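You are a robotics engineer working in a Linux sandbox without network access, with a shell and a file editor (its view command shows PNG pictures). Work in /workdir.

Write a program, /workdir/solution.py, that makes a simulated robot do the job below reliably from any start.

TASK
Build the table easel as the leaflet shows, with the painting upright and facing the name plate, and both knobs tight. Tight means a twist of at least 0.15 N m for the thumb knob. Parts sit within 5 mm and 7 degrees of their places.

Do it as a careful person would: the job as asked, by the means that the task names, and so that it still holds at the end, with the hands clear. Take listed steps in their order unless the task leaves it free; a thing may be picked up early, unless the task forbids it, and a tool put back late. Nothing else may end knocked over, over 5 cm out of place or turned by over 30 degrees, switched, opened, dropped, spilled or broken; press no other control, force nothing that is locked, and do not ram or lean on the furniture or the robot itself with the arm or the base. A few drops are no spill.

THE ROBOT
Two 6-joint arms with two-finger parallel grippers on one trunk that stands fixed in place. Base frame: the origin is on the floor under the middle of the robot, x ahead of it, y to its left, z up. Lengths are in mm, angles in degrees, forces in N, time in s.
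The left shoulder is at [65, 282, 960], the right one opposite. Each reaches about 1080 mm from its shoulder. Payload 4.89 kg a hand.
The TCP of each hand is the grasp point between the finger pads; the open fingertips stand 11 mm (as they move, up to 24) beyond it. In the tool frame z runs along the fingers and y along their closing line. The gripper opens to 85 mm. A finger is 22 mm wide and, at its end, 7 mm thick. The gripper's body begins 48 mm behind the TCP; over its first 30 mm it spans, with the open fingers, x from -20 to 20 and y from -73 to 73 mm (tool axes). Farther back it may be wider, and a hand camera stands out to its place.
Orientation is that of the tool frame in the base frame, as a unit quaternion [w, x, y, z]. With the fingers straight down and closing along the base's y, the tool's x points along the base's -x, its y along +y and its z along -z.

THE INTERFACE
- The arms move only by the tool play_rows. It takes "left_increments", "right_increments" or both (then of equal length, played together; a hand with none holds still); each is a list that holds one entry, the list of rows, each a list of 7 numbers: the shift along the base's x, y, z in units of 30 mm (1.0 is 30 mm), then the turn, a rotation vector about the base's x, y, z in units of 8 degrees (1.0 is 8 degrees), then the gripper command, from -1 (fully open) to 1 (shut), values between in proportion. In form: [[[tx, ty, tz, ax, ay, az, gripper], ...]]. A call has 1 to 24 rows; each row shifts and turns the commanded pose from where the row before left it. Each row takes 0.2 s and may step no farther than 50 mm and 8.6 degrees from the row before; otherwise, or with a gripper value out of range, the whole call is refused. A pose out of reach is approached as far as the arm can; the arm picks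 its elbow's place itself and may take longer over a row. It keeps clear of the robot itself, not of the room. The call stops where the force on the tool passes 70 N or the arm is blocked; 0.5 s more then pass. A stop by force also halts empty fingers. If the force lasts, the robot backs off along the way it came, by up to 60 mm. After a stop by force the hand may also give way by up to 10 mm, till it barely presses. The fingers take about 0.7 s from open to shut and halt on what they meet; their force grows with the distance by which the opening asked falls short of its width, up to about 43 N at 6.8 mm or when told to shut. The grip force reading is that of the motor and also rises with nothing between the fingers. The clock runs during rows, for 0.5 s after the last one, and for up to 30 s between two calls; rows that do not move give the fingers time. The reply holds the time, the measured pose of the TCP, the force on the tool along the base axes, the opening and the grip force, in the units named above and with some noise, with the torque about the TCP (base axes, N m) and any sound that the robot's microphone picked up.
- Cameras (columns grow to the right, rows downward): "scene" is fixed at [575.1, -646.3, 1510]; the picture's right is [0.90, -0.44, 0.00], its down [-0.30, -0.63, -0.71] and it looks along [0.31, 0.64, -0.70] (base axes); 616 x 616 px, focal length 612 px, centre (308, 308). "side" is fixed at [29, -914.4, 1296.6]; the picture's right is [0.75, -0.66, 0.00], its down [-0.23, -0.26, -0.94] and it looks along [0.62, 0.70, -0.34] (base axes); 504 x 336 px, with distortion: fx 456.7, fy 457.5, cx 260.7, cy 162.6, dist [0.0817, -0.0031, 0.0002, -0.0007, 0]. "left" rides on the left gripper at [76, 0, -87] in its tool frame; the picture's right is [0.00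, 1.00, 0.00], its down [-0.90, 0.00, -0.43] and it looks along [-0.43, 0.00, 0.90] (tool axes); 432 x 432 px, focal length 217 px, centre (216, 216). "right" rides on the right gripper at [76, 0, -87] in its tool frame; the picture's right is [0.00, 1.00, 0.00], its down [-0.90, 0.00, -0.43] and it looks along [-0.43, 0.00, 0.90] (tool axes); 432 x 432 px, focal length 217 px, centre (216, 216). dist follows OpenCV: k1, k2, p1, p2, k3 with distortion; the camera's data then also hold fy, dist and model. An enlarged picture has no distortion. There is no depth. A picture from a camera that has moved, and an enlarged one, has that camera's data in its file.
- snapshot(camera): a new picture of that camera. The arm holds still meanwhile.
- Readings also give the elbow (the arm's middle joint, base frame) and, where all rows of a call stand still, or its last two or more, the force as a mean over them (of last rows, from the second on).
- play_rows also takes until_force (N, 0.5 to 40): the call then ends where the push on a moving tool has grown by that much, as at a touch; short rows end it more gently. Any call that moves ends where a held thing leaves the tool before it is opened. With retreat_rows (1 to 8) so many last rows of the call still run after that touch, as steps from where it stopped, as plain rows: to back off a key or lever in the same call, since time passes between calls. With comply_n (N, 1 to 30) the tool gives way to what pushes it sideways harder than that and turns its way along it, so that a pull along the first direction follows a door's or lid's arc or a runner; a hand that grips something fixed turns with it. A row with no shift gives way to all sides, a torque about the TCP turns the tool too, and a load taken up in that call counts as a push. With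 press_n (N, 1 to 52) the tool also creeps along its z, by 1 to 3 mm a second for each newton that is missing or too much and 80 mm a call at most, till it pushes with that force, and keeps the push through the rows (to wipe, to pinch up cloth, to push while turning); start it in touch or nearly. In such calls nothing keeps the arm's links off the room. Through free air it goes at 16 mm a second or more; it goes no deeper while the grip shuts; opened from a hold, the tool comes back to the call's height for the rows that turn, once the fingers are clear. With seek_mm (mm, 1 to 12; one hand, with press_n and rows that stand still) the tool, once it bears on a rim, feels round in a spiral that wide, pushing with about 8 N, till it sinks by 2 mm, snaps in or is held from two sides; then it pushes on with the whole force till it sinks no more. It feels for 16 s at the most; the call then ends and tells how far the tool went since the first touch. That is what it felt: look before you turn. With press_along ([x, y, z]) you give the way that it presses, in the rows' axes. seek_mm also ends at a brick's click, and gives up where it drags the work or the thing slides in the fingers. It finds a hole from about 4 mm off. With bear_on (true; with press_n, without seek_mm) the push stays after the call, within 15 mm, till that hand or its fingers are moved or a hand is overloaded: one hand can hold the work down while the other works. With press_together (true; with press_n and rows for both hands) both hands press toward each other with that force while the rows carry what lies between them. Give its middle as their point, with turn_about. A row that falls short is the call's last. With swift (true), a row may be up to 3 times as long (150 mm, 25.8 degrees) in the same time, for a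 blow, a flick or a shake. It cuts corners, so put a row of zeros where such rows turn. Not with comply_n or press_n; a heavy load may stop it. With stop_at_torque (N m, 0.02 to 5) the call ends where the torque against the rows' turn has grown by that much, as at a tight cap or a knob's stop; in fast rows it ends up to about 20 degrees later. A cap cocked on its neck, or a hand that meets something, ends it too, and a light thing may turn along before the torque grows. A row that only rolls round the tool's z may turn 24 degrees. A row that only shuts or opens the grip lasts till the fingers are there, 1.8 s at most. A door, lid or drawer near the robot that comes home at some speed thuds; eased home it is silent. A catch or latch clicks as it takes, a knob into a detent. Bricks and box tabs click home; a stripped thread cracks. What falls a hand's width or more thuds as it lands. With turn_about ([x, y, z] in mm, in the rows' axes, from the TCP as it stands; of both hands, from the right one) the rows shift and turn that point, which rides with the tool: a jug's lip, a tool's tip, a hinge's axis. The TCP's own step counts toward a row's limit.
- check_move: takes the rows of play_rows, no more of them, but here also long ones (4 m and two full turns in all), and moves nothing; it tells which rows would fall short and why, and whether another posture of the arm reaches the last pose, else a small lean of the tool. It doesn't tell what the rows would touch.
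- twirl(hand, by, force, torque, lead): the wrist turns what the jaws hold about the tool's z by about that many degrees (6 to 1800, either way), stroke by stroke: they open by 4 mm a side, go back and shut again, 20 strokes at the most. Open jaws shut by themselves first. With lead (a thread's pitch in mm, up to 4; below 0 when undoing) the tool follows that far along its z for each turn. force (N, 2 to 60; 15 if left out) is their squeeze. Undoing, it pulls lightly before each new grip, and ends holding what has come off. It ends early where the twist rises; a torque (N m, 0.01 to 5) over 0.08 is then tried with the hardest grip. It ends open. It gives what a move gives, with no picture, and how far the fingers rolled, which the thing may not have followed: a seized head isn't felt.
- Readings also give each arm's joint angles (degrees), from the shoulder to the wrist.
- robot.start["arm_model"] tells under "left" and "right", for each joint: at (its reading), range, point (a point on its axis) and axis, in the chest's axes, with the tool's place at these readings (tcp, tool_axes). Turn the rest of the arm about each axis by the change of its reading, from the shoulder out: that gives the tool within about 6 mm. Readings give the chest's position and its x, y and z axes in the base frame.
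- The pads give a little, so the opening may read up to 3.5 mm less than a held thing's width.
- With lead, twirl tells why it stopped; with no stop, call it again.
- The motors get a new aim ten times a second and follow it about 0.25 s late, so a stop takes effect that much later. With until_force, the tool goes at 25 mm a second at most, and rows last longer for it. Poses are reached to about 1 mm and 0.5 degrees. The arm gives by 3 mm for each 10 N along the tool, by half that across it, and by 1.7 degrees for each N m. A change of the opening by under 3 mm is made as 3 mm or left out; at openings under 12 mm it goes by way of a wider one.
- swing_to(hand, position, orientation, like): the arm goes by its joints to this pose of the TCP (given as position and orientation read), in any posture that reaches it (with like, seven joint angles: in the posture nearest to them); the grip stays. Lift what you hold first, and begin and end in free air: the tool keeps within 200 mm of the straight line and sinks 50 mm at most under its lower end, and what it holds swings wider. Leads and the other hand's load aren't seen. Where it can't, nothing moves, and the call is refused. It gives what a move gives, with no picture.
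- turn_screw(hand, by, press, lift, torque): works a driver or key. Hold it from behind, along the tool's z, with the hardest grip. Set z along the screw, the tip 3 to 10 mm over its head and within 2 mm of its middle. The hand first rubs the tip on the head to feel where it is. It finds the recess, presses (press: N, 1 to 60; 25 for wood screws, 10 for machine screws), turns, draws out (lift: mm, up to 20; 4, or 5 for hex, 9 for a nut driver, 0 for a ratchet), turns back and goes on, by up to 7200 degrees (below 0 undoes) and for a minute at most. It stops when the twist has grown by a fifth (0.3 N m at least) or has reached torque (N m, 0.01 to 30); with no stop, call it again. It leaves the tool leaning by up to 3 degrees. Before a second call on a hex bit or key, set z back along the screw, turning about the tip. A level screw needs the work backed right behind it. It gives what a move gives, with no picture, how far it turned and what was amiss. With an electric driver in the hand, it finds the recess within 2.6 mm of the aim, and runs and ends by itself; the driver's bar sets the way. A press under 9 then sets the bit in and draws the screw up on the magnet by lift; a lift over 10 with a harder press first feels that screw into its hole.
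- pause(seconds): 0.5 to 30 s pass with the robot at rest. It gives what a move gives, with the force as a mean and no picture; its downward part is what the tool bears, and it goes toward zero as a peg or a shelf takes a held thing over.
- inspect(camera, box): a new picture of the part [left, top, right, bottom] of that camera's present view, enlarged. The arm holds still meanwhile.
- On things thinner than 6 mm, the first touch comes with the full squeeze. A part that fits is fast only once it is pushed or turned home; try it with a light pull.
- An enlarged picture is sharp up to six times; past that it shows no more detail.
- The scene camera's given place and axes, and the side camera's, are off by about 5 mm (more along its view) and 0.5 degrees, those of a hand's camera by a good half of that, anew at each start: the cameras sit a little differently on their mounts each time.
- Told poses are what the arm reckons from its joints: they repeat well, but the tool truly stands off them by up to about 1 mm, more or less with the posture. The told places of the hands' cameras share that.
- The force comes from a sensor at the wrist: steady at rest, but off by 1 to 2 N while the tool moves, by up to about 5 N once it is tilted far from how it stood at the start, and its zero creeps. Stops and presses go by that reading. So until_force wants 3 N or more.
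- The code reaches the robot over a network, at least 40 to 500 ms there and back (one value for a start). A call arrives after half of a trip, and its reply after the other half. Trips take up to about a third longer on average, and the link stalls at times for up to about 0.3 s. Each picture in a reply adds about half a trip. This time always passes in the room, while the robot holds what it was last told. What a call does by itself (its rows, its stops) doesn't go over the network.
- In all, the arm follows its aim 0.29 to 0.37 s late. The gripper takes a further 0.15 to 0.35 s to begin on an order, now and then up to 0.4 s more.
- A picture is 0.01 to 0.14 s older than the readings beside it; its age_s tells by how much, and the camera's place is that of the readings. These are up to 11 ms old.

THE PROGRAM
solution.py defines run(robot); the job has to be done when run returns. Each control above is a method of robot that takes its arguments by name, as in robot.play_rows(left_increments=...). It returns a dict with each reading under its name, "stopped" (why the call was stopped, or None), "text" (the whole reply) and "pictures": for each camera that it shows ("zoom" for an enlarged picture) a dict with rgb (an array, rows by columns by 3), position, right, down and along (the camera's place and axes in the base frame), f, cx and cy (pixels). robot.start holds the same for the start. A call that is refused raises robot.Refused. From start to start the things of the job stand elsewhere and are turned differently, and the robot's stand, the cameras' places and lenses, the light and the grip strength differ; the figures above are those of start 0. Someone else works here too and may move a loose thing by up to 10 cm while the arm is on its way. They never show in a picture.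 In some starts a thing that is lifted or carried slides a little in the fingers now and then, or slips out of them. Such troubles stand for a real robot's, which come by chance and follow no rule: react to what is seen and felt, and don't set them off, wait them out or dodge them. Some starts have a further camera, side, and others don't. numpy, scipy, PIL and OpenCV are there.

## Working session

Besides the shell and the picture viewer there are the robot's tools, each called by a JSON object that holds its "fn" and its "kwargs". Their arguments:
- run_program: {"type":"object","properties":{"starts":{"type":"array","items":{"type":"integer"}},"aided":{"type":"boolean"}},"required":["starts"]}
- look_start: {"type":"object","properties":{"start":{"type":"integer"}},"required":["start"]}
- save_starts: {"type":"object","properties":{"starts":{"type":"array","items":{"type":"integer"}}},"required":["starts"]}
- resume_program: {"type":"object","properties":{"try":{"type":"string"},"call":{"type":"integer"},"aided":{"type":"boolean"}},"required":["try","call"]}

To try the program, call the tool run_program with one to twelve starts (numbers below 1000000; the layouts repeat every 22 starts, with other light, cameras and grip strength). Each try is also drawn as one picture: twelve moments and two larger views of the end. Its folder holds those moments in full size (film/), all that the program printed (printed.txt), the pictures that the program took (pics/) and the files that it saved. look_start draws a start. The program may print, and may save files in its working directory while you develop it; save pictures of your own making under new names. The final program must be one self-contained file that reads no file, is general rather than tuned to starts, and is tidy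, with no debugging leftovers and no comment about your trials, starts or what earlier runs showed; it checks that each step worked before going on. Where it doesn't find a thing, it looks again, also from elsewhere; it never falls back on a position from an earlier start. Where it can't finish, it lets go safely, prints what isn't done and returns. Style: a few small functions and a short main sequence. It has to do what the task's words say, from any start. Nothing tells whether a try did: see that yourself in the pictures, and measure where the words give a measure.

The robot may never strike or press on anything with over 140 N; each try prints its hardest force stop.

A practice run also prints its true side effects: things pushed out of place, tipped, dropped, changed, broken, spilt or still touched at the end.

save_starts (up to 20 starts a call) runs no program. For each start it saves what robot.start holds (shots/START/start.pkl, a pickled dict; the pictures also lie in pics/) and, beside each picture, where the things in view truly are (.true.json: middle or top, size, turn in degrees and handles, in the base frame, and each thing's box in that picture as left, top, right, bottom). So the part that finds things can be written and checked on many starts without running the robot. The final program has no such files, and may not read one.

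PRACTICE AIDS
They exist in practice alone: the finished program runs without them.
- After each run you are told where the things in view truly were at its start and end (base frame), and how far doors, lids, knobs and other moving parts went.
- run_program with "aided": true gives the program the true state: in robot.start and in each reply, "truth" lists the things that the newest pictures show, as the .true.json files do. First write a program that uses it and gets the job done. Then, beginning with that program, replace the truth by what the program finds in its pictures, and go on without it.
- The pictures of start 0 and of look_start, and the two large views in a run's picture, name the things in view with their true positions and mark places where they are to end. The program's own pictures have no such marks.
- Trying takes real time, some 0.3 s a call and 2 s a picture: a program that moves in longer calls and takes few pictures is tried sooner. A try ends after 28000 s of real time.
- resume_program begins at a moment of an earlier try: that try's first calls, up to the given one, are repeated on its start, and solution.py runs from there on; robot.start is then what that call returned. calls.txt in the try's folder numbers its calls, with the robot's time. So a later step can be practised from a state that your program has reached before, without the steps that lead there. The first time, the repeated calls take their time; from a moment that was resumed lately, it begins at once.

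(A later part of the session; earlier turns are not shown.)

```bash
cd /workdir/dev && cat f_job.py
```

```text
# ---------------------------------------------------------------- looking

def calibrate(hand):
    """Finds how the hand's camera truly sits; tries other backgrounds if the fingers don't stand out."""
    lens = true_lens(hand.picture, hand.mount)
    for x, y in ((730, 280), (730, 500), (600, 400)):
        if lens is None:
            hand.travel(tool((x, hand.side * y, 1080)), rest=2)
            lens = true_lens(hand.cell.robot.snapshot(camera=hand.name)['pictures'][hand.name], hand.mount)
    if lens is None:
        raise Trouble(f'the {hand.name} camera does not show its fingers clearly')
    hand.lens = lens


def take_stock(cell, strays=()):
    """Looks over the whole table, and once more from other places if a part is missing."""
    views = []
    for x, places in ((730, (500, 280, 60)), (790, (400, 170, -30))):
        for hand, y in product(cell.hands, places):
            hand.travel(tool((x, hand.side * y, 1080), 0, 5), rest=2)
            views.append(hand.look())
        overhead = Overhead(views)
        if not identify(cell, overhead, strays):
            break
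    missing = [name for name in ('base', *SEATS) if name not in cell.parts]
    if missing:
        raise Trouble(f'not found: {", ".join(missing)}')
    if cell.table is None:
        cell.table = table_extent(overhead, cell.others())
        Solids.front = cell.table[0, 0]


def look_round(cell, part, marks, margin):
    """Pictures of some points near a part, from the free poses, well apart, that show them best."""
    solids, hidden, options, views = cell.solids(), cell.solids(but=[part]).hide, [], []
    centre, heights = marks.mean(0), {275, min(275, 70 + norm(np.ptp(marks, axis=0)))}
    places = product((-270, -180, -90, 0, 90), range(-210, 211, 70), heights)
    for hand, place, yaw, lean in product(cell.hands, places, (0, 70, -70), (0, 25)):
        T = tool(centre + place, yaw, lean)
        if hand.room(T, solids, 85) > 25:
            view = View(hand.picture, T @ hand.lens, hand.occluders(T))
            eye = view.eye[:3, 3]
            seen = view.shows(marks, 30) & ~hidden(eye, marks)
            options.append([1.5 * seen.mean() - norm(eye - centre) / 400 - abs(yaw) / 1000, eye, hand, T])
    for _ in range(4 if options else 0):
        _, eye, hand, T = max(options, key=lambda option: option[0])
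        for option in options:
            option[0] -= max(0, 1 - norm(option[1] - eye) / 200)
        with suppress(Trouble):
            hand.travel(T, rest=2)
            views.append(hand.look(marks, margin))
    return views


def examine(cell, part, marks, margin, guesses, slack=0.0):
    """Looks round some points for a part that may lie in any pose, and yields it as it may lie."""
    if views := look_round(cell, part, marks, margin):
        yield from find_fallen(part, guesses, views, np.r_[marks.mean(0)[:2], TABLE], cell.others(part), slack)


def confirm(cell, name):
    """Examines a part closely where it is thought to lie, and tells whether it is found."""
    part = cell.parts[name]
    cell.parts[name] = next(examine(cell, part, part.points(), 30, [part.T]), part)
    return cell.parts[name] is not part


def search(cell, name, last):
    """Looks for a stray part where it was last, where the survey has it, and then all round."""
    guess, done = cell.parts[name], []
    seat = cell.parts['base'].T @ shift(*SEATS[name])
    guesses = [guess.T, seat, shift(z=TABLE + SOCKET + SHOULDER - seat[2, 3]) @ seat]
    field = np.array(list(product((-90, -30, 30, 90), (-90, -30, 30, 90), [TABLE + 8])))
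    around = sorted(product((0, -180, 180, -360, 360, -540, 540), repeat=2), key=norm)
    for centre in [last.middle()[:2], guess.middle()[:2], *(last.middle()[:2] + around)]:
        centre = np.clip(centre, cell.table[0] + 70, cell.table[1] - 30)
        if all(norm(centre - old) > 80 for old in done):
            done.append(centre)
            cell.parts[name] = last
            for part in examine(cell, last, field + (*centre, 0), 90, guesses, 0.15):
                cell.parts[name] = part
                if confirm(cell, name):
                    return
    raise Trouble(f'the {name} is lost')


def standoffs(hand, T):
    """Free poses a little short of T, from which the camera sees what lies there."""
    solids = hand.cell.solids()
    poses = [shift(z=up) @ T @ shift(z=-back) for back, up in ((55, 30), (30, 50), (75, 15), (0, 75), (25, 30))]
    return [pose for pose in poses if hand.room(pose, solids, hand.asked) > 6] + [shift(z=LIFT) @ T]


def refit(cell, part, guess, views, freedoms, least=0.48):
    """Fits a guess at a part to the views, and adopts it if they show it."""
    found = fit(guess, views, cell.others(part), freedoms) > least
    if found:
        part.T = guess.T
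    return found


def locate(hand, part, T, mm=7.0, degrees=5.0):
    """Refits a part from a little short of the tool pose T, and tells whether it is there."""
    poses, degrees = standoffs(hand, T), 15 if part.kind in ('collar', 'knob') else degrees
    for pose, doubt in zip(poses[:1] + poses[-2:-1], (0.3, 1.2)):
        hand.travel(pose, rest=2)
        views = [hand.look(part.points(), mm + 8)]
        if refit(hand.cell, part, copy(part), views, lying(part, mm, degrees, 0.3, doubt)):
            return True
    return False


def check_hold(hand):
    """Refits the held part, which may have slid or swung between the pads."""
    part, view = hand.held, hand.look(hand.held.points(), 12)
    y, pads = view.tool[:3, 1], carry(view.tool, (0, 0, 12))
    x, swing = np.cross(y, Z), 3 if part.kind in ('collar', 'crest') else 8
    part.T = view.tool @ hand.hold
    guess = copy(part)
    fit(guess, [view], hand.cell.others(part), [twist(2 * x), twist(12 * Z), twist(axis=swing * y, about=pads)], 8)
    turns = 0.4 * x, 1.5 * y, (3 if part.kind == 'knob' else 0.4) * Z
    freedoms = [twist(1.5 * e) for e in (x, y, Z)] + [twist(axis=a, about=pads) for a in turns]
    refit(hand.cell, part, guess, [view], freedoms)
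    hand.hold = inv(view.tool) @ part.T


# ---------------------------------------------------------------- handling

# Offsets at which a part is tried in turn while it does not go in; the name plate's narrow slot needs finer ones.
PECKS = np.array([(0, 0), (0, 1), (0, -1), (1, 0), (-1, 0), (1, 1), (-1, -1), (1, -1), (-1, 1), (0, 2), (0, -2),
                  (2, 0), (-2, 0), (2, 1), (-2, -1), (2, -1), (-2, 1)])
FINE_PECKS = np.array([(0, y) for y in (0.9, 0.35, 1.45, -0.2, -0.75, 2, -1.3)]
                      + [(x, y) for y in (0.9, 0.35, 1.45, -0.2, -0.75) for x in (-1, 1)])


def take(hand, part, grip):
    """Shuts the fingers on a part after a close look at it."""
    hand.asked = hand.opening = grip.open
    if not locate(hand, part, part.T @ grip.T):
        raise Trouble(f'the {part.kind} is not where it was', part)
    hand.move(over(part.T @ grip.T, 24), rest=2)
    pads = carry(part.T @ grip.T, [(0, 0, 15)])
    if not refit(hand.cell, part, copy(part), [hand.look(pads, 75)], lying(part, 3, 0.5), 0.6):
        grip.cost += 2
        raise Trouble(f'the {part.kind} is not where it was', part)
    goal = part.T @ grip.T
    hand.move(over(goal, 20), rest=1)
    hand.follow(line(hand.aim, goal, 5), rest=1, until_force=8)
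    short = (hand.pose() - goal)[:3, 3] @ (over(goal, 1) - goal)[:3, 3]
    if short < 2.5:
        hand.open(0)
    if short >= 2.5 or abs(hand.opening - grip.width + 1) > 3.5:
        grip.cost += 2
        let_go(hand, grip.open)
        raise Trouble(f'the fingers missed the {part.kind}', part)


def let_go(hand, opening, rise=LIFT):
    hand.held = None
    hand.open(opening)
    hand.move(over(hand.aim, rise), 20)


def rise_to(hand, height):
    """Levels the held part by raising its low side, so that it cannot jam, and lifts it to this height."""
    part = hand.held
    level = shift(*part.T[:2, 3], part.underside()) @ turn(heading(part.T) * Z)
    poses = line(part.T, level, 4, 2) + line(level, shift(z=max(0, height - level[2, 3])) @ level, 10)
    hand.glide([T @ inv(hand.hold) for T in poses])


def pick(hand, part, grip):
    """Takes a part and lifts it; one that hangs on the posts is lifted right off them."""
    take(hand, part, grip)
    hand.held, hand.hold, hand.source = part, inv(grip.T), part.T
    axes = carry(hand.cell.parts['base'].T, list(product((SPAN, -SPAN), [POST_LINE], range(34, 190, 4))))
    if 'post 2' in hand.cell.seated and part.T[2, 2] > 0.98 and Solids([part]).distance(axes).min() < -2:
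        rise_to(hand, TABLE + ENTRY['bar'] + 16)
    else:
        hand.move(shift(z=LIFT) @ hand.aim, 10)


def put_down(hand, spot):
    """Sets the held part down on the table, or in a slot; it tries round about while it stands on the rim."""
    part, floor = hand.held, Part(hand.held.kind, spot).points()[:, 2].min()
    hand.travel(shift(z=LIFT) @ spot @ inv(hand.hold), rest=1)
    check_hold(hand)
    for x, y in 1.1 * PECKS[:11]:
        hand.move(shift(z=22) @ spot @ shift(x, y) @ inv(hand.hold), rest=1)
        hand.follow(line(hand.aim, shift(z=-27) @ hand.aim, 4), until_force=5)
        if floor > TABLE + 3:
            check_hold(hand)
        if floor <= TABLE + 3 or part.points()[:, 2].min() < floor + 5:
            break
    let_go(hand, hand.opening + 10)
    part.T = spot


def sight_slot(hand, spot):
    """Refits the part whose slot holds this pose of the held painting, and gives the pose anew."""
    cell, tried = hand.cell, []
    name = min(SLOTS, key=lambda name: norm(cell.parts[name].at(*SLOTS[name]) - Part('painting', spot).middle()))
    holder = cell.parts[name]
    marks, within = carry(holder.T, oblong(133, 10, 18, *SLOTS[name][:2])), inv(holder.T) @ spot
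    for _ in range(3):
        hand.travel(vantage(hand, shift(z=LIFT) @ spot @ inv(hand.hold), marks, tried), rest=2)
        if sight_bearer(hand, name, marks):
            break
    return holder.T @ within


def drag(cell, part, goal):
    """Slides a part that is too wide or too far to lift; it is held by one of its holes."""
    for _ in range(4):
        _, hand, grip = plan_drag(cell, part, goal)
        if hand is None:
            raise Trouble(f'the {part.kind} cannot be drawn nearer')
        take(hand, part, grip)
        hold = inv(part.T) @ hand.aim
        hand.glide([T @ hold for T in line(part.T, goal, 12, 3)], rest=1)
        part.T = goal
        let_go(hand, grip.open, 15)
        if not locate(hand, part, goal @ grip.T, 20, 12):
            raise Trouble(f'the {part.kind} did not follow the hand', part)
        d, r = gap(part.T, goal)
        if norm(d) < 12 and norm(r) < 6:
            return


def clear_lane(cell, part, site):
    """A path along which a part can slide; if there is none for the wide painting, loose parts are set aside."""
    path = slide_path(cell, part, cell.solids(but=[part]))
    if not path and part.kind == 'painting':
        loose = [name for name in SEATS if kind_of(name) in FLAT and name not in cell.seated
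                 and (part.lies_flat() or Solids([part]).distance(cell.parts[name].points()).min() > 12)]
        path = slide_path(cell, part, cell.solids(but=[part, *map(cell.parts.get, loose)]))
        lane = Solids([Part(part.kind, shift(z=TABLE - part.points()[:, 2].min()) @ T) for T in path])
        for name in loose:
            if lane.distance(cell.parts[name].points()).min() < 12:
                relocate(cell, name, site, lane)
    return path


def slide(cell, part, path):
    """Slides a part that no grip suits, with the fingertips pressed on its top, as long as it is seen to follow."""
    path, hand, press, opening = plan_slide(cell, part, path)
    hand.asked = hand.opening = opening
    if not locate(hand, part, part.T @ press):
        raise Trouble(f'the {part.kind} is not where it was', part)
    middles = [Part(part.kind, T).middle() for T in path]
    for leg in [middles[i:i + 8] for i in range(1, len(path), 8)] + [middles[-1:]]:
        hand.move(shift(z=12) @ part.T @ press, rest=1)
        hand.follow(line(hand.aim, shift(z=-16) @ hand.aim, 4), until_force=4)
        moves = [np.eye(4)] + [shift(*(middle - part.middle())[:2]) for middle in leg]
        poses = [T @ hand.aim for A, B in zip(moves, moves[1:]) for T in line(A, B, 12)]
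        stopped = hand.follow([hand.aim] * 2 + poses, rest=1, press_n=5, press_along=[0, 0, -1])
        hand.move(shift(z=15) @ hand.aim, 8, rest=1)
        part.T = moves[-1] @ part.T
        due = part.points()
        seen = refit(cell, part, copy(part), [hand.look(due, 25)], lying(part, 12, 15, 2, 2), 0.62)
        if stopped or not seen or norm(part.points() - due, axis=1).max() > 20:
            break
    hand.move(shift(z=LIFT) @ hand.aim)


def shove(part, hand, start, push):
    """Pushes a leaning part off what it leans on."""
    hand.asked = hand.opening = 0.0
    hand.travel(shift(z=LIFT) @ start, rest=2)
    hand.follow(line(hand.aim, start, 5), until_force=8)
    hand.follow(line(hand.aim, shift(*push) @ start, 5), until_force=10)
    part.T = shift(*(hand.aim - start)[:2, 3]) @ part.T
    hand.move(shift(z=LIFT) @ hand.aim, 10)


def work_free(cell, name, site):
    """Pushes or slides a part that no grip suits. What it touched may have gone along, and is looked for anew."""
    part = cell.parts[name]
    touches = cell.solids(but=[part]).distance(part.points()).min() < 4
    if abs(part.T[2, :3]).max() < 0.99 and (plan := plan_shove(cell, part)):
        shove(part, *plan)
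    else:
        slide(cell, part, clear_lane(cell, part, site))
    if touches:
        take_stock(cell, [name])
    cell.parts[name] = part


def relocate(cell, name, site, lane=Solids([])):
    """Moves a part to a place off the lane from which it can be seated; a fallen one is turned up step by step."""
    for _ in range(10):
        part = cell.parts[name]
        spot, hand, grip = plan_relocation(cell, name, site, lane)
        turned = spot is None or not (upright(part.T) and upright(spot))
        if spot is None:
            work_free(cell, name, site)
        elif hand is None:
            drag(cell, part, spot)
        else:
            pick(hand, part, grip)
            put_down(hand, sight_slot(hand, spot) if name == 'painting' else spot)
        if turned and not confirm(cell, name):
            raise Trouble(f'the {name} did not stay where it was put', part)
        if plan_seating(cell, name, site)[1]:
            return
    raise Trouble(f'the {name} cannot be made ready')


def place_base(cell):
    """Draws the base to where both arms reach it; parts in the way are set aside."""
    site, away = choose_site(cell)
    stays, lane = site is cell.parts['base'].T, sweep(cell.parts['base'], site)
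    for name in [name for name in SEATS if cell.parts[name] in away or not upright(cell.parts[name].T)]:
        relocate(cell, name, site, lane)
    if not stays:
        drag(cell, cell.parts['base'], site)


# ---------------------------------------------------------------- seating

def bearers(name):
    """The parts that lead this one to its seat, with points that mark where it enters them."""
    kind, _, number = name.partition(' ')
    if kind in ('post', 'plate'):
        return {'base': oblong(*SIZE[kind][:2], 30, *SEATS[name][:2])}
    if kind in ('painting', 'crest'):
        return {'ledge': oblong(133, 10, 18)} if kind == 'painting' else {'rail': MORTISE + 12 * Z}
    top = np.r_[oblong(10, 10, SHOULDER), [186.5 * Z]]
    return {f'post {n}': top for n in number or '12'}


def vantage(hand, near, marks, tried):
    """The free pose, close to this one and not yet tried, from which the camera best sees these points."""
    cell, part = hand.cell, hand.held
    solids, load = cell.solids(but=[part]), carry(hand.hold, OUTLINE[part.kind])
    aside = near[:3, 1]
    ahead = np.cross(aside, Z)
    best = (-1e9, near)
    for x, y, z, lean in product((0, 40, 80, 120), (25, -25, 45, -45, 70, -70), (0, 40, 90), (0, 20, -25)):
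        T = shift(*x * ahead + y * aside + z * Z) @ near @ turn(-lean * Y)
        cost = (norm((T - near)[:3, 3]) + 3 * abs(lean) + norm((T - hand.aim)[:3, 3]) / 10) / 400
        cost += any(norm((T - old)[:3, 3]) < 35 for old in tried)
        if 1 - cost > best[0] and hand.room(T, solids, load=load) > 8:
            view = View(hand.picture, T @ hand.lens, hand.occluders(T))
            hidden = Solids([*cell.others(part), Part(part.kind, T @ hand.hold)]).hide
            seen = [view.shows(marks + d, 25) & ~hidden(view.eye[:3, 3], marks + d) for d in (3 * aside, -3 * aside)]
            sight = view.eye[:3, 3] - marks.mean(0)
            grazing = 2 * max(0, 0.56 - sight[2] / norm(sight))
            best = max(best, (np.mean(seen) - grazing - cost, T), key=lambda option: option[0])
    tried.append(best[1])
    return best[1]


def sight_bearer(hand, name, marks):
    """Refits a part of the easel that the next one goes onto, and tells whether it is there."""
    cell, part = hand.cell, hand.cell.parts[name]
    anchor = part.at(z=SHOULDER if part.kind == 'post' else 0)
    if part.kind == 'post' and 'rail' in cell.seated:
        if not sight_bearer(hand, 'rail', marks):
            return False
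        anchor = min((cell.parts['rail'].at(x) for x in (SPAN, -SPAN)), key=lambda hole: norm(hole - anchor))
    height = TABLE + SEATS.get(name, (0, 0, 0))[2]
    guess = Part(part.kind, shift(*anchor[:2], height) @ turn(heading(part.T) * Z))
    if part.kind != 'post':
        views = [hand.look(part.points(), 8), hand.look(marks, 25)]
        return refit(cell, part, guess, views, lying(guess, 6, 3, 0.3, 1.0))
    freedoms = [twist(1.2 * X), twist(1.2 * Y), twist(0.3 * Z)]
    if 'rail' not in cell.seated:
        freedoms = [twist(5 * X), twist(5 * Y), twist(0.7 * Z)]
        freedoms += [twist(axis=a, about=guess.at(z=175)) for a in (1.5 * X, 1.5 * Y, 3 * Z)]
    return refit(cell, part, guess, [hand.look(marks, 18)], freedoms)


def seat_and_mouth(cell, name):
    """Poses of a part in its seat and where it begins to enter."""
    base, leads = cell.parts['base'].T, [cell.parts[n] for n in bearers(name)]
    seat, lead = base @ shift(*SEATS[name]), leads[0]
    entry = TABLE + ENTRY[kind_of(name)]
    if lead.kind == 'base':
        return seat, shift(z=entry - TABLE - SEATS[name][2]) @ seat
    poses = []
    for height in (TABLE + SEATS[name][2], entry):
        points = np.array([part.at(z=height - part.T[2, 3]) for part in leads])
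        along = points[0] - points[1] if len(leads) == 2 else lead.T[:3, 0]
        off = (np.degrees(np.arctan2(along[1], along[0])) - heading(base) + 45) % 90 - 45
        poses.append(shift(*points.mean(0)[:2], height) @ turn((heading(base) + off) * Z))
    return poses


def hover(hand, name, yaw, tried):
    """Brings the held part beside its place, so that the camera sees both, and refits them."""
    cell = hand.cell
    near = shift(z=22) @ seat_and_mouth(cell, name)[1] @ turn(yaw * Z) @ inv(hand.hold)
    for bearer, marks in bearers(name).items():
        marks = carry(cell.parts[bearer].T, marks)
        hand.travel(vantage(hand, near, marks, tried), rest=2)
        if not sight_bearer(hand, bearer, marks):
            return False
    check_hold(hand)
    return True


def peck(hand, above, seat):
    """Lowers the held part from the one pose toward the other till it bears, and gives its height."""
    rise_to(hand, above[2, 3])
    hand.move(above @ inv(hand.hold), rest=2)
    hand.follow(line(hand.aim, shift(z=-5) @ seat @ inv(hand.hold), 4), until_force=8)
    return hand.held.T[2, 3]


def shortfall(hand, seat):
    """How far the held part is seen to be over its seat."""
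    check_hold(hand)
    return hand.held.underside() - seat[2, 3]


def ease_home(hand, seat, short):
    """Works a part that has entered down to its seat. The bar is shifted till its groove takes the painting."""
    part = hand.held
    for x, y in ((2, 0), (4, 0), (2, 2), (2, -2), (4, 3), (4, -3)) if part.kind == 'bar' else [(0, 0)] * 2:
        if short > 3:
            aim = seat @ shift(x * np.sign(part.T[2, 0]), y)
            above = shift(*(aim if part.kind == 'bar' else part.T)[:2, 3], part.underside() + 2)
            peck(hand, above @ turn(heading(part.T) * Z), aim)
            short = min(short, shortfall(hand, seat))
    return short < 6


def lower(hand, seat, mouth, pecks):
    """Lowers the held part into its seat; tries round about while it stands on a rim."""
    depth = mouth[2, 3] - seat[2, 3]
    for x, y in pecks * (0.9 if depth < 11 else 1.5):
        peck(hand, mouth @ shift(x, y, 4), seat @ shift(x, y))
        if (short := shortfall(hand, seat)) < depth - min(26 if depth > 30 else 7, depth / 2):
            return ease_home(hand, seat @ shift(x, y), short)
    return False


def catch_thread(hand, seat, mouth, pecks):
    """Sets the held knob on its stud, whose tip is 8 mm over the rail.

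    It has caught if it sinks 2 mm below the tip, or if it stays well below the tip wherever it is tried.
    """
    inward = hand.cell.parts['rail'].at() - seat[:3, 3]
    beside = shift(*35 * inward[:2] / norm(inward[:2]))
    rail, sunk = peck(hand, beside @ shift(z=6) @ mouth, beside @ seat), 0
    for x, y in pecks * 1.3:
        height = peck(hand, mouth @ shift(x, y, rail - seat[2, 3] + 3), seat @ shift(x, y)) - rail
        sunk = sunk + 1 if 4 < height < 7 else 0
        if sunk > 2 or (sunk and height < 6.3):
            return True
    hand.move(turn(45 * Z, hand.held.at()) @ hand.aim)
    return False


def insert(hand, name, yaw):
    """Brings the held part into its seat; looks again from elsewhere if it does not go in."""
    tried, way = [], catch_thread if hand.held.kind == 'knob' else lower
    pecks = FINE_PECKS if name == 'plate' else PECKS
    for count in (5, 11, 17):
        if hover(hand, name, yaw, tried):
            seat, mouth = (T @ turn(yaw * Z) for T in seat_and_mouth(hand.cell, name))
            hand.travel(shift(z=16) @ mouth @ inv(hand.hold))
            if way(hand, seat, mouth, pecks[:count]):
                return
            rise_to(hand, mouth[2, 3] + 16)
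    raise Trouble(f'the {name} does not go in')


def tighten(hand):
    """Screws the held knob down till the twist is well over what counts as tight."""
    knob, hand.held = hand.held, None
    for _ in range(6):
        stopped = hand.note(hand.cell.robot.twirl(hand=hand.name, by=1800, force=20, torque=0.22, lead=1.0))
        hand.aim = hand.pose()
        if stopped:
            break
    if 'torque asked' not in (stopped or ''):
        raise Trouble('the knob did not screw on', knob)


def install(cell, name):
    """One step of the leaflet: fetches a part, seats it, and looks whether it stays there."""
    site = cell.parts['base'].T
    if plan_seating(cell, name, site)[1] is None:
        relocate(cell, name, site)
        if in_seat(cell, name):
            return cell.seated.append(name)
    _, hand, grip, goal = plan_seating(cell, name, site)
    part, yaw = cell.parts[name], heading(inv(site) @ goal)
    unsure = name == 'plate' and not upright(part.T)
    pick(hand, part, grip)
    insert(hand, name, yaw)
    rise = ENTRY[part.kind] + TABLE - part.T[2, 3] + 22
    if part.kind == 'knob':
        tighten(hand)
    let_go(hand, grip.width + 8, rise)
    part.T = seat_and_mouth(cell, name)[0] @ turn(yaw * Z)
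    if not locate(hand, part, part.T @ grip.T, 6, 3) or (unsure and confirm(cell, name) and not in_seat(cell, name)):
        raise Trouble(f'the {name} is not in its seat', part)
    cell.seated.append(name)


def in_seat(cell, name):
    d, r = gap(cell.parts['base'].T @ shift(*SEATS[name]), cell.parts[name].T)
    return norm(d) < 3.5 and any(norm(gap(turn(yaw * Z), turn(r))[1]) < 5 for yaw in ALIKE.get(kind_of(name), [0]))
```

```bash
cd /workdir/dev && cp ../sol_v1.py ../solution.py; cat o_aim.py; echo ------; cat o_aim2.py; echo ------; cat t_log.py; echo -----; cat t_job.py; echo ----; cat t_truth.py
```

```text
from lib import *
import sys
for run in sys.argv[1:]:
    d='../runs/'+run
    F=pickle.load(open(d+'/fits.pkl','rb'))
    prev=None; k=0
    for f in F:
        if f['caller']=='sight_bearer' and f['kind']=='base': prev=f; k=-1; continue
        if f['kind']=='plate' and f['caller']=='check_hold' and prev is not None:
            B=prev['after']@shift(0,SLOT_LINE,20); T=f['views'][0]['tool']
            if 0<=k<5: print(run,f['n'],'want',0.9*FINE_PECKS[k],'before',(inv(B)@f['before'])[:3,3],'after',(inv(B)@f['after'])[:3,3],gap(B,f['after'])[1],'tool',T[:3,3],'hold',(inv(T)@f['after'])[:3,3])
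            k+=1
------
from lib import *
import sys
for run in sys.argv[1:]:
    d='../runs/'+run
    F=pickle.load(open(d+'/fits.pkl','rb'))
    tools=[f['views'][0]['tool'] for f in F if f['caller']=='locate']
    for name in SEATS:
        p=f'{d}/state_{name.replace(" ","")}.pkl'
        if not os.path.exists(p): continue
        st=pickle.load(open(p,'rb'))
        for h,hn in zip(st['hands'],'LR'):
            T=min(tools,key=lambda T:norm((T-h['aim'])[:3,3]))
            if norm((T-h['aim'])[:3,3])<6:
                E=inv(h['aim'])@T
                print(run,name,hn,'tool frame',E[:3,3],gap(np.eye(4),E)[1],'base',(T-h['aim'])[:3,3],'mount',h['mount'][:3,3])
------


import pickle, time as _time
np.set_printoptions(precision=2, suppress=True, linewidth=170)
_print, _log = print, []


def print(*a):
    text = ' '.join(map(str, a))
    if not _log:
        _log.append(open('log.txt', 'w'))
    _log[0].write(text + '\n'); _log[0].flush()
    if text.startswith(('Trying', 'Not done', 'The easel')):
        _print(text[:200])


DEV = dict(truth={}, n=0, cell=None, depth=0, fits=[], calls=0)


def _true_of(part):
    best = None
    for t in DEV['truth'].values():
        if NAMES.get(t['name']) == part.kind:
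            d = norm(np.array(t['centre']) - part.middle())
            if best is None or d < best[0]:
                best = (d, t)


class Spy:
    def __init__(self, robot):
        self._r, self.start, self.Refused = robot, robot.start, robot.Refused
        self._note(robot.start)

    def _note(self, reply):
        if reply.get('truth'):
            DEV['truth'] = dict(enumerate(reply['truth']))

    def __getattr__(self, name):
        def call(**kw):
            if _time.time() - DEV.setdefault('t0', _time.time()) > globals().get('LIMIT', 1e9):
                raise SystemError('time limit of the harness')
            reply = getattr(self._r, name)(**kw)
            DEV['calls'] += 1
            self._note(reply)
            if reply.get('stopped'):
                h = 'left' if 'left_increments' in kw or kw.get('hand') == 'left' else 'right'
                print('      [%d] stop:' % DEV['calls'], reply['stopped'][:70], 'F', reply.get(h + '_force'), 'M', reply.get(h + '_moment'), 'op', reply.get(h + '_opening'))
            if name == 'twirl':
                print('   twirl', reply['fingers rolled'], reply['strokes'], reply['stopped'], reply['time_s'], reply[kw['hand'] + '_position'])
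            if 'sound' in reply.get('text', '').lower() or 'thud' in reply.get('text', ''):
                print('      [%d] heard:' % DEV['calls'], [l for l in reply['text'].splitlines() if 'sound' in l.lower() or 'thud' in l])
            return reply
        return call


_fit = fit


def fit(part, views, others, freedoms, *a, **kw):
    before = part.T
    q = _fit(part, views, others, freedoms, *a, **kw)
    import sys
    caller = sys._getframe(1).f_code.co_name
    if caller == '<genexpr>': caller = sys._getframe(2).f_code.co_name
    if caller == 'refit':
        caller = sys._getframe(2).f_code.co_name
        d, r = gap(before, part.T)
        t = _true_of(part)
        err = (part.middle() - t['centre']) if t else None
        DEV['n'] += 1
        print('    fit#%d [%d] t=%.0f %s %s q=%.2f moved' % (DEV['n'], DEV['calls'], DEV['cell'].readings.get('time_s', 0), caller, part.kind, q), d, r, 'err', err, t and 'yaw %.1f/%s z%s' % (heading(part.T), t['yaw'], t['foot_top_z']))
        im = overlay(views[0], [part], others, 2 if views[0].rgb.shape[0] < 500 else 1)
        cv2.imwrite('f%03d_%s.jpg' % (DEV['n'], part.kind.replace(' ', '')), im[:, :, ::-1])
        DEV['fits'].append(dict(n=DEV['n'], caller=caller, kind=part.kind, before=before, after=part.T, q=q, views=[dump(v) for v in views],
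                                others=[(o.kind, o.T) for o in others], freedoms=np.array(freedoms), truth=t))
    return q


def save_state(cell, tag):
    state = dict(parts={n: (p.kind, p.T) for n, p in cell.parts.items()}, table=cell.table, seated=list(cell.seated), calls=DEV['calls'], start={k: v for k, v in cell.robot.start.items()},
                 hands=[dict(aim=h.aim, lens=h.lens, mount=h.mount, opening=h.opening, asked=h.asked, picture={k: v for k, v in h.picture.items()}) for h in cell.hands])
    pickle.dump(state, open('state_%s.pkl' % tag.replace(' ', ''), 'wb'))
    print('== state', tag, 'call', DEV['calls'], 't', cell.readings.get('time_s'), 'real %.0f' % ((_time.time() - DEV.get('t0', 0)) / 60))


_follow = Hand.follow


def _logged_follow(self, poses, rest=0, **options):
    r = _follow(self, poses, rest, **options)
    d, w = gap(self.aim, self.pose())
    if (norm(d) > 1.2 or norm(w) > 0.4) and (rest or options) or norm(d) > 6:
        print('      [%d] off aim' % DEV['calls'], d, w, 'rest', rest, options, 'F', self.reading('force'))
    return r


Hand.follow = _logged_follow


_peck, _install, _take_stock, _pick, _drag, _see, _choose = peck, install, take_stock, pick, drag, see_through, choose_site


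def peck(hand, above, seat):
    h = _peck(hand, above, seat)
    print('   peck above seat %.1f' % (h - seat[2, 3]))
    return h


_shortfall = shortfall


def shortfall(hand, seat):
    h = _shortfall(hand, seat)
    print('   shortfall %.1f' % h)
    return h


def pick(hand, part, grip):
    print('  pick', part.kind, hand.name, 'lean', 180 - _tilt(part.T @ grip.T), 'w', round(grip.width), 'cost %.1f' % grip.cost, 'at', part.at(), round(heading(part.T)))
    return _pick(hand, part, grip)


def drag(cell, part, goal):
    print('  drag', part.kind, part.at(), round(heading(part.T)), '->', goal[:2, 3], round(heading(goal)))
    return _drag(cell, part, goal)


def take_stock(cell, strays=()):
    DEV['n'] += 1
    if cell.parts:
        cv2.imwrite('f%03d_lost.jpg' % DEV['n'], cell.look().rgb[:, :, ::-1])
        for t in DEV['truth'].values():
            if t['name'] in NAMES and (t.get('tilt') or 0) > 3:
                print('   TILTED', t)
        save_state(cell, 'lost%d' % DEV['n'])
    try:
        _take_stock(cell, strays)
    finally:
        errs = [(round(norm(p.middle() - _true_of(p)['centre']), 1), n) for n, p in cell.parts.items() if _true_of(p)]
        print('  stock', sorted(errs)[::-1][:4], len(cell.parts), 'table', None if cell.table is None else cell.table.ravel())


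def see_through(cell, step, *names):
    _see(cell, step, *names)
    save_state(cell, names[0] if names else 'site')


_find_fallen, _plan_relocation, _put_down = find_fallen, plan_relocation, put_down
DEV['finds'] = []


def _tilt(T):
    return round(float(np.degrees(np.arccos(np.clip(T[2, 2], -1, 1)))))


def find_fallen(last, guesses, views, centre, others, slack):
    t0 = _time.process_time()
    ts = [t for t in DEV['truth'].values() if NAMES.get(t['name']) == last.kind and all(norm(o.middle() - t['centre']) > 8 for o in others if o.kind == last.kind)]
    t = ts[0] if ts else None
    gen = _find_fallen(last, guesses, views, centre, others, slack)
    while True:
        part = next(gen, None)
        DEV['n'] += 1
        print('  find#%d [%d] %s %s at' % (DEV['n'], DEV['calls'], 'far' if slack else 'near', last.kind), centre[:2].round(), '->', part and 'tilt %d q %.2f err %s' % (_tilt(part.T), match(part, views, others), t and (part.middle() - t['centre']).round(1)),
              'true', t and (t['centre'], t.get('tilt'), t['foot_top_z'][0]), 'cpu %.0f' % (_time.process_time() - t0))
        cv2.imwrite('f%03d_find.jpg' % DEV['n'], np.hstack([overlay(v, [part] if part else [], others) for v in views])[:, :, ::-1])
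        DEV['finds'].append(dict(n=DEV['n'], kind=last.kind, last=last.T, guesses=guesses, views=[dump(v) for v in views], centre=centre, others=[(o.kind, o.T) for o in others], t=t, found=part and part.T, slack=slack))
        pickle.dump(DEV['finds'], open('finds.pkl', 'wb'))
        if part is None:
            return
        yield part


_plan_shove = plan_shove


def plan_shove(cell, part):
    t0 = _time.process_time()
    r = _plan_shove(cell, part)
    print('  shove', part.kind, r and (r[0].name, r[1][:3, 3].round(), r[2].round()), 'cpu %.0f' % (_time.process_time() - t0))
    return r


def plan_relocation(cell, name, site, lane):
    t0 = _time.process_time()
    save_state(cell, 'reloc%d' % DEV['n'])
    spot, hand, grip = _plan_relocation(cell, name, site, lane)
    print('  relocate', name, 'tilt', _tilt(cell.parts[name].T), '->', 'slide' if spot is None else (_tilt(spot), spot[:3, 3].round()), 'cpu %.0f' % (_time.process_time() - t0))
    return spot, hand, grip


_plan_slide = plan_slide


def put_down(hand, spot):
    _put_down(hand, spot)
    t = _true_of(hand.cell.parts['painting'])
    print('  put down; painting true', t and (t['centre'], t.get('tilt'), t['foot_top_z']))


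def plan_slide(cell, part, path):
    t0 = _time.process_time()
    r = _plan_slide(cell, part, path)
    print('  slide', part.kind, r[1].name, len(r[0]), 'steps', part.middle().round(), '->', Part(part.kind, r[0][-1]).middle().round(), 'turn', gap(part.T, r[0][-1])[1].round(), 'cpu %.0f' % (_time.process_time() - t0))
    return r
-----


_run, _Cell = run, Cell


class Cell(_Cell):
    def __init__(self, robot):
        super().__init__(robot)
        DEV['cell'] = self


def run(robot):
    try:
        _run(Spy(robot))
    except BaseException:
        import traceback
        print(traceback.format_exc())
        raise
    finally:
        pickle.dump(DEV['fits'], open('fits.pkl', 'wb'))
----


NAMES = {'easel base': 'base', 'easel post': 'post', 'collar': 'collar', 'easel ledge': 'ledge', 'panel painting': 'painting',
         'clamp bar': 'bar', 'top rail': 'rail', 'sun crest': 'crest', 'stamped name plate': 'plate', 'thumb knob': 'knob',
         'post block': 'post block', 'panel block': 'panel block'}


def true_parts(things):
    parts = {}
    for t in things:
        kind = NAMES.get(t['name'])
        if kind:
            name = kind
            if kind in ('post', 'collar', 'knob'):
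                name = kind + (' 2' if kind + ' 1' in parts else ' 1')
            parts[name] = Part(kind, shift(*t['centre'][:2], t['foot_top_z'][0]) @ turn((t['yaw'] + 15 * (kind == 'knob')) * Z))
    if 'panel block' not in parts and 'plate' in parts and 'painting' in parts:
        parts['panel block'] = Part('panel block', shift(*(parts['plate'].at() + parts['painting'].at())[:2] / 2, 740) @ turn(heading(parts['plate'].T) * Z))
    if 'post block' not in parts and 'crest' in parts:
        parts['post block'] = Part('post block', shift(*parts['crest'].at()[:2], 740) @ turn(heading(parts['crest'].T) * Z))
    return parts


def dump(view):
    return dict(rgb=view.rgb, eye=view.eye, balls=view.balls, f=view.f, cx=view.centre[0] + .5, cy=view.centre[1] + .5, tool=getattr(view, 'tool', None))


def undump(d):
    v = View(d, d['eye'], d['balls']); v.tool = d['tool']
    return v


def overlay(view, parts, others=(), scale=1, color=(0, 255, 0)):
    im = cv2.resize(view.rgb, None, fx=scale, fy=scale, interpolation=cv2.INTER_CUBIC)
    for p in parts:
        pts, _ = visible_edges(p, view, [o for o in others if o is not p])
        for u, v in (view.project(pts) + .5) * scale - .5:
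            cv2.circle(im, (int(round(u * 16)), int(round(v * 16))), 12, color, -1, cv2.LINE_AA, 4)
    return im


def restore(cell, st):
    cell.parts = {n: Part(k, T) for n, (k, T) in st['parts'].items()}
    cell.table, cell.seated = st['table'], list(st['seated'])
    Solids.front = cell.table[0, 0]
    for h, d in zip(cell.hands, st['hands']):
        for k, v in d.items():
            setattr(h, k, v)
```

```bash
cd /workdir/dev && cat g_main.py; cat lib.py; ls ../runs | tail -30
```

```text
# ---------------------------------------------------------------- the whole job

def clear_hands(cell):
    """Puts back whatever is held, and takes both hands away from the table."""
    for hand in cell.hands:
        if hand.held:
            put_down(hand, hand.source)
    for hand in sorted(cell.hands, key=lambda hand: -norm((hand.aim - hand.home)[:3, 3])):
        hand.travel(hand.home)
        hand.open(85)


def see_through(cell, step, *names):
    """Does a step; after a mishap it looks over the table anew, finds what has strayed and tries again."""
    for _ in range(6):
        try:
            return step(cell, *names)
        except Trouble as trouble:
            print(f'Trying again: {trouble}.')
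            strays = {name: cell.parts[name] for name in SEATS if name in names or cell.parts[name] is trouble.lost}
            clear_hands(cell)
            take_stock(cell, strays)
            for name, last in strays.items():
                search(cell, name, last)
            if names and in_seat(cell, *names):
                return cell.seated.extend(names)
    raise Trouble('the same step went wrong six times')


def run(robot):
    cell = Cell(robot)
    try:
        for hand in cell.hands:
            calibrate(hand)
        take_stock(cell)
        see_through(cell, place_base)
        for name in SEATS:
            see_through(cell, install, name)
        clear_hands(cell)
        print('The easel is built.')
    except (Trouble, robot.Refused) as trouble:
        print(f'Not done: {", ".join(name for name in SEATS if name not in cell.seated)} ({trouble}).')
        with suppress(Trouble, robot.Refused):
            clear_hands(cell)
import glob, os
_d=os.path.dirname(os.path.abspath(__file__))
for _f in sorted(glob.glob(_d+'/[a-h]_*.py'))+[_d+'/t_truth.py']:
    exec(compile(open(_f).read(),_f,'exec'))
import pickle, time
from PIL import Image
np.set_printoptions(precision=2,suppress=True,linewidth=160)
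def sheet(ims,cols,f='/tmp/m.png'):
    h=max(i.shape[0] for i in ims); w=max(i.shape[1] for i in ims)
    M=np.zeros((-(-len(ims)//cols)*h,cols*w,3),'u1')
    for k,i in enumerate(ims): M[k//cols*h:k//cols*h+i.shape[0],k%cols*w:k%cols*w+i.shape[1]]=i
    Image.fromarray(M).save(f)
class _R: pass
def load_state(f):
    st=pickle.load(open(f,'rb')); r=_R(); r.start=pickle.load(open(_d+'/../shots/0/start.pkl','rb'))
    cell=Cell(r); restore(cell,st); return cell
034_start159
034_start160
034_start161
035_start125
035_start136
035_start150
035_start153
035_start154
035_start157
035_start158
035_start160
036_start125
036_start150
036_start153
036_start154
036_start157
036_start158
036_start160
037_start162
037_start163
037_start164
037_start165
037_start166
037_start167
037_start168
037_start169
037_start170
037_start171
037_start172
037_start173
```

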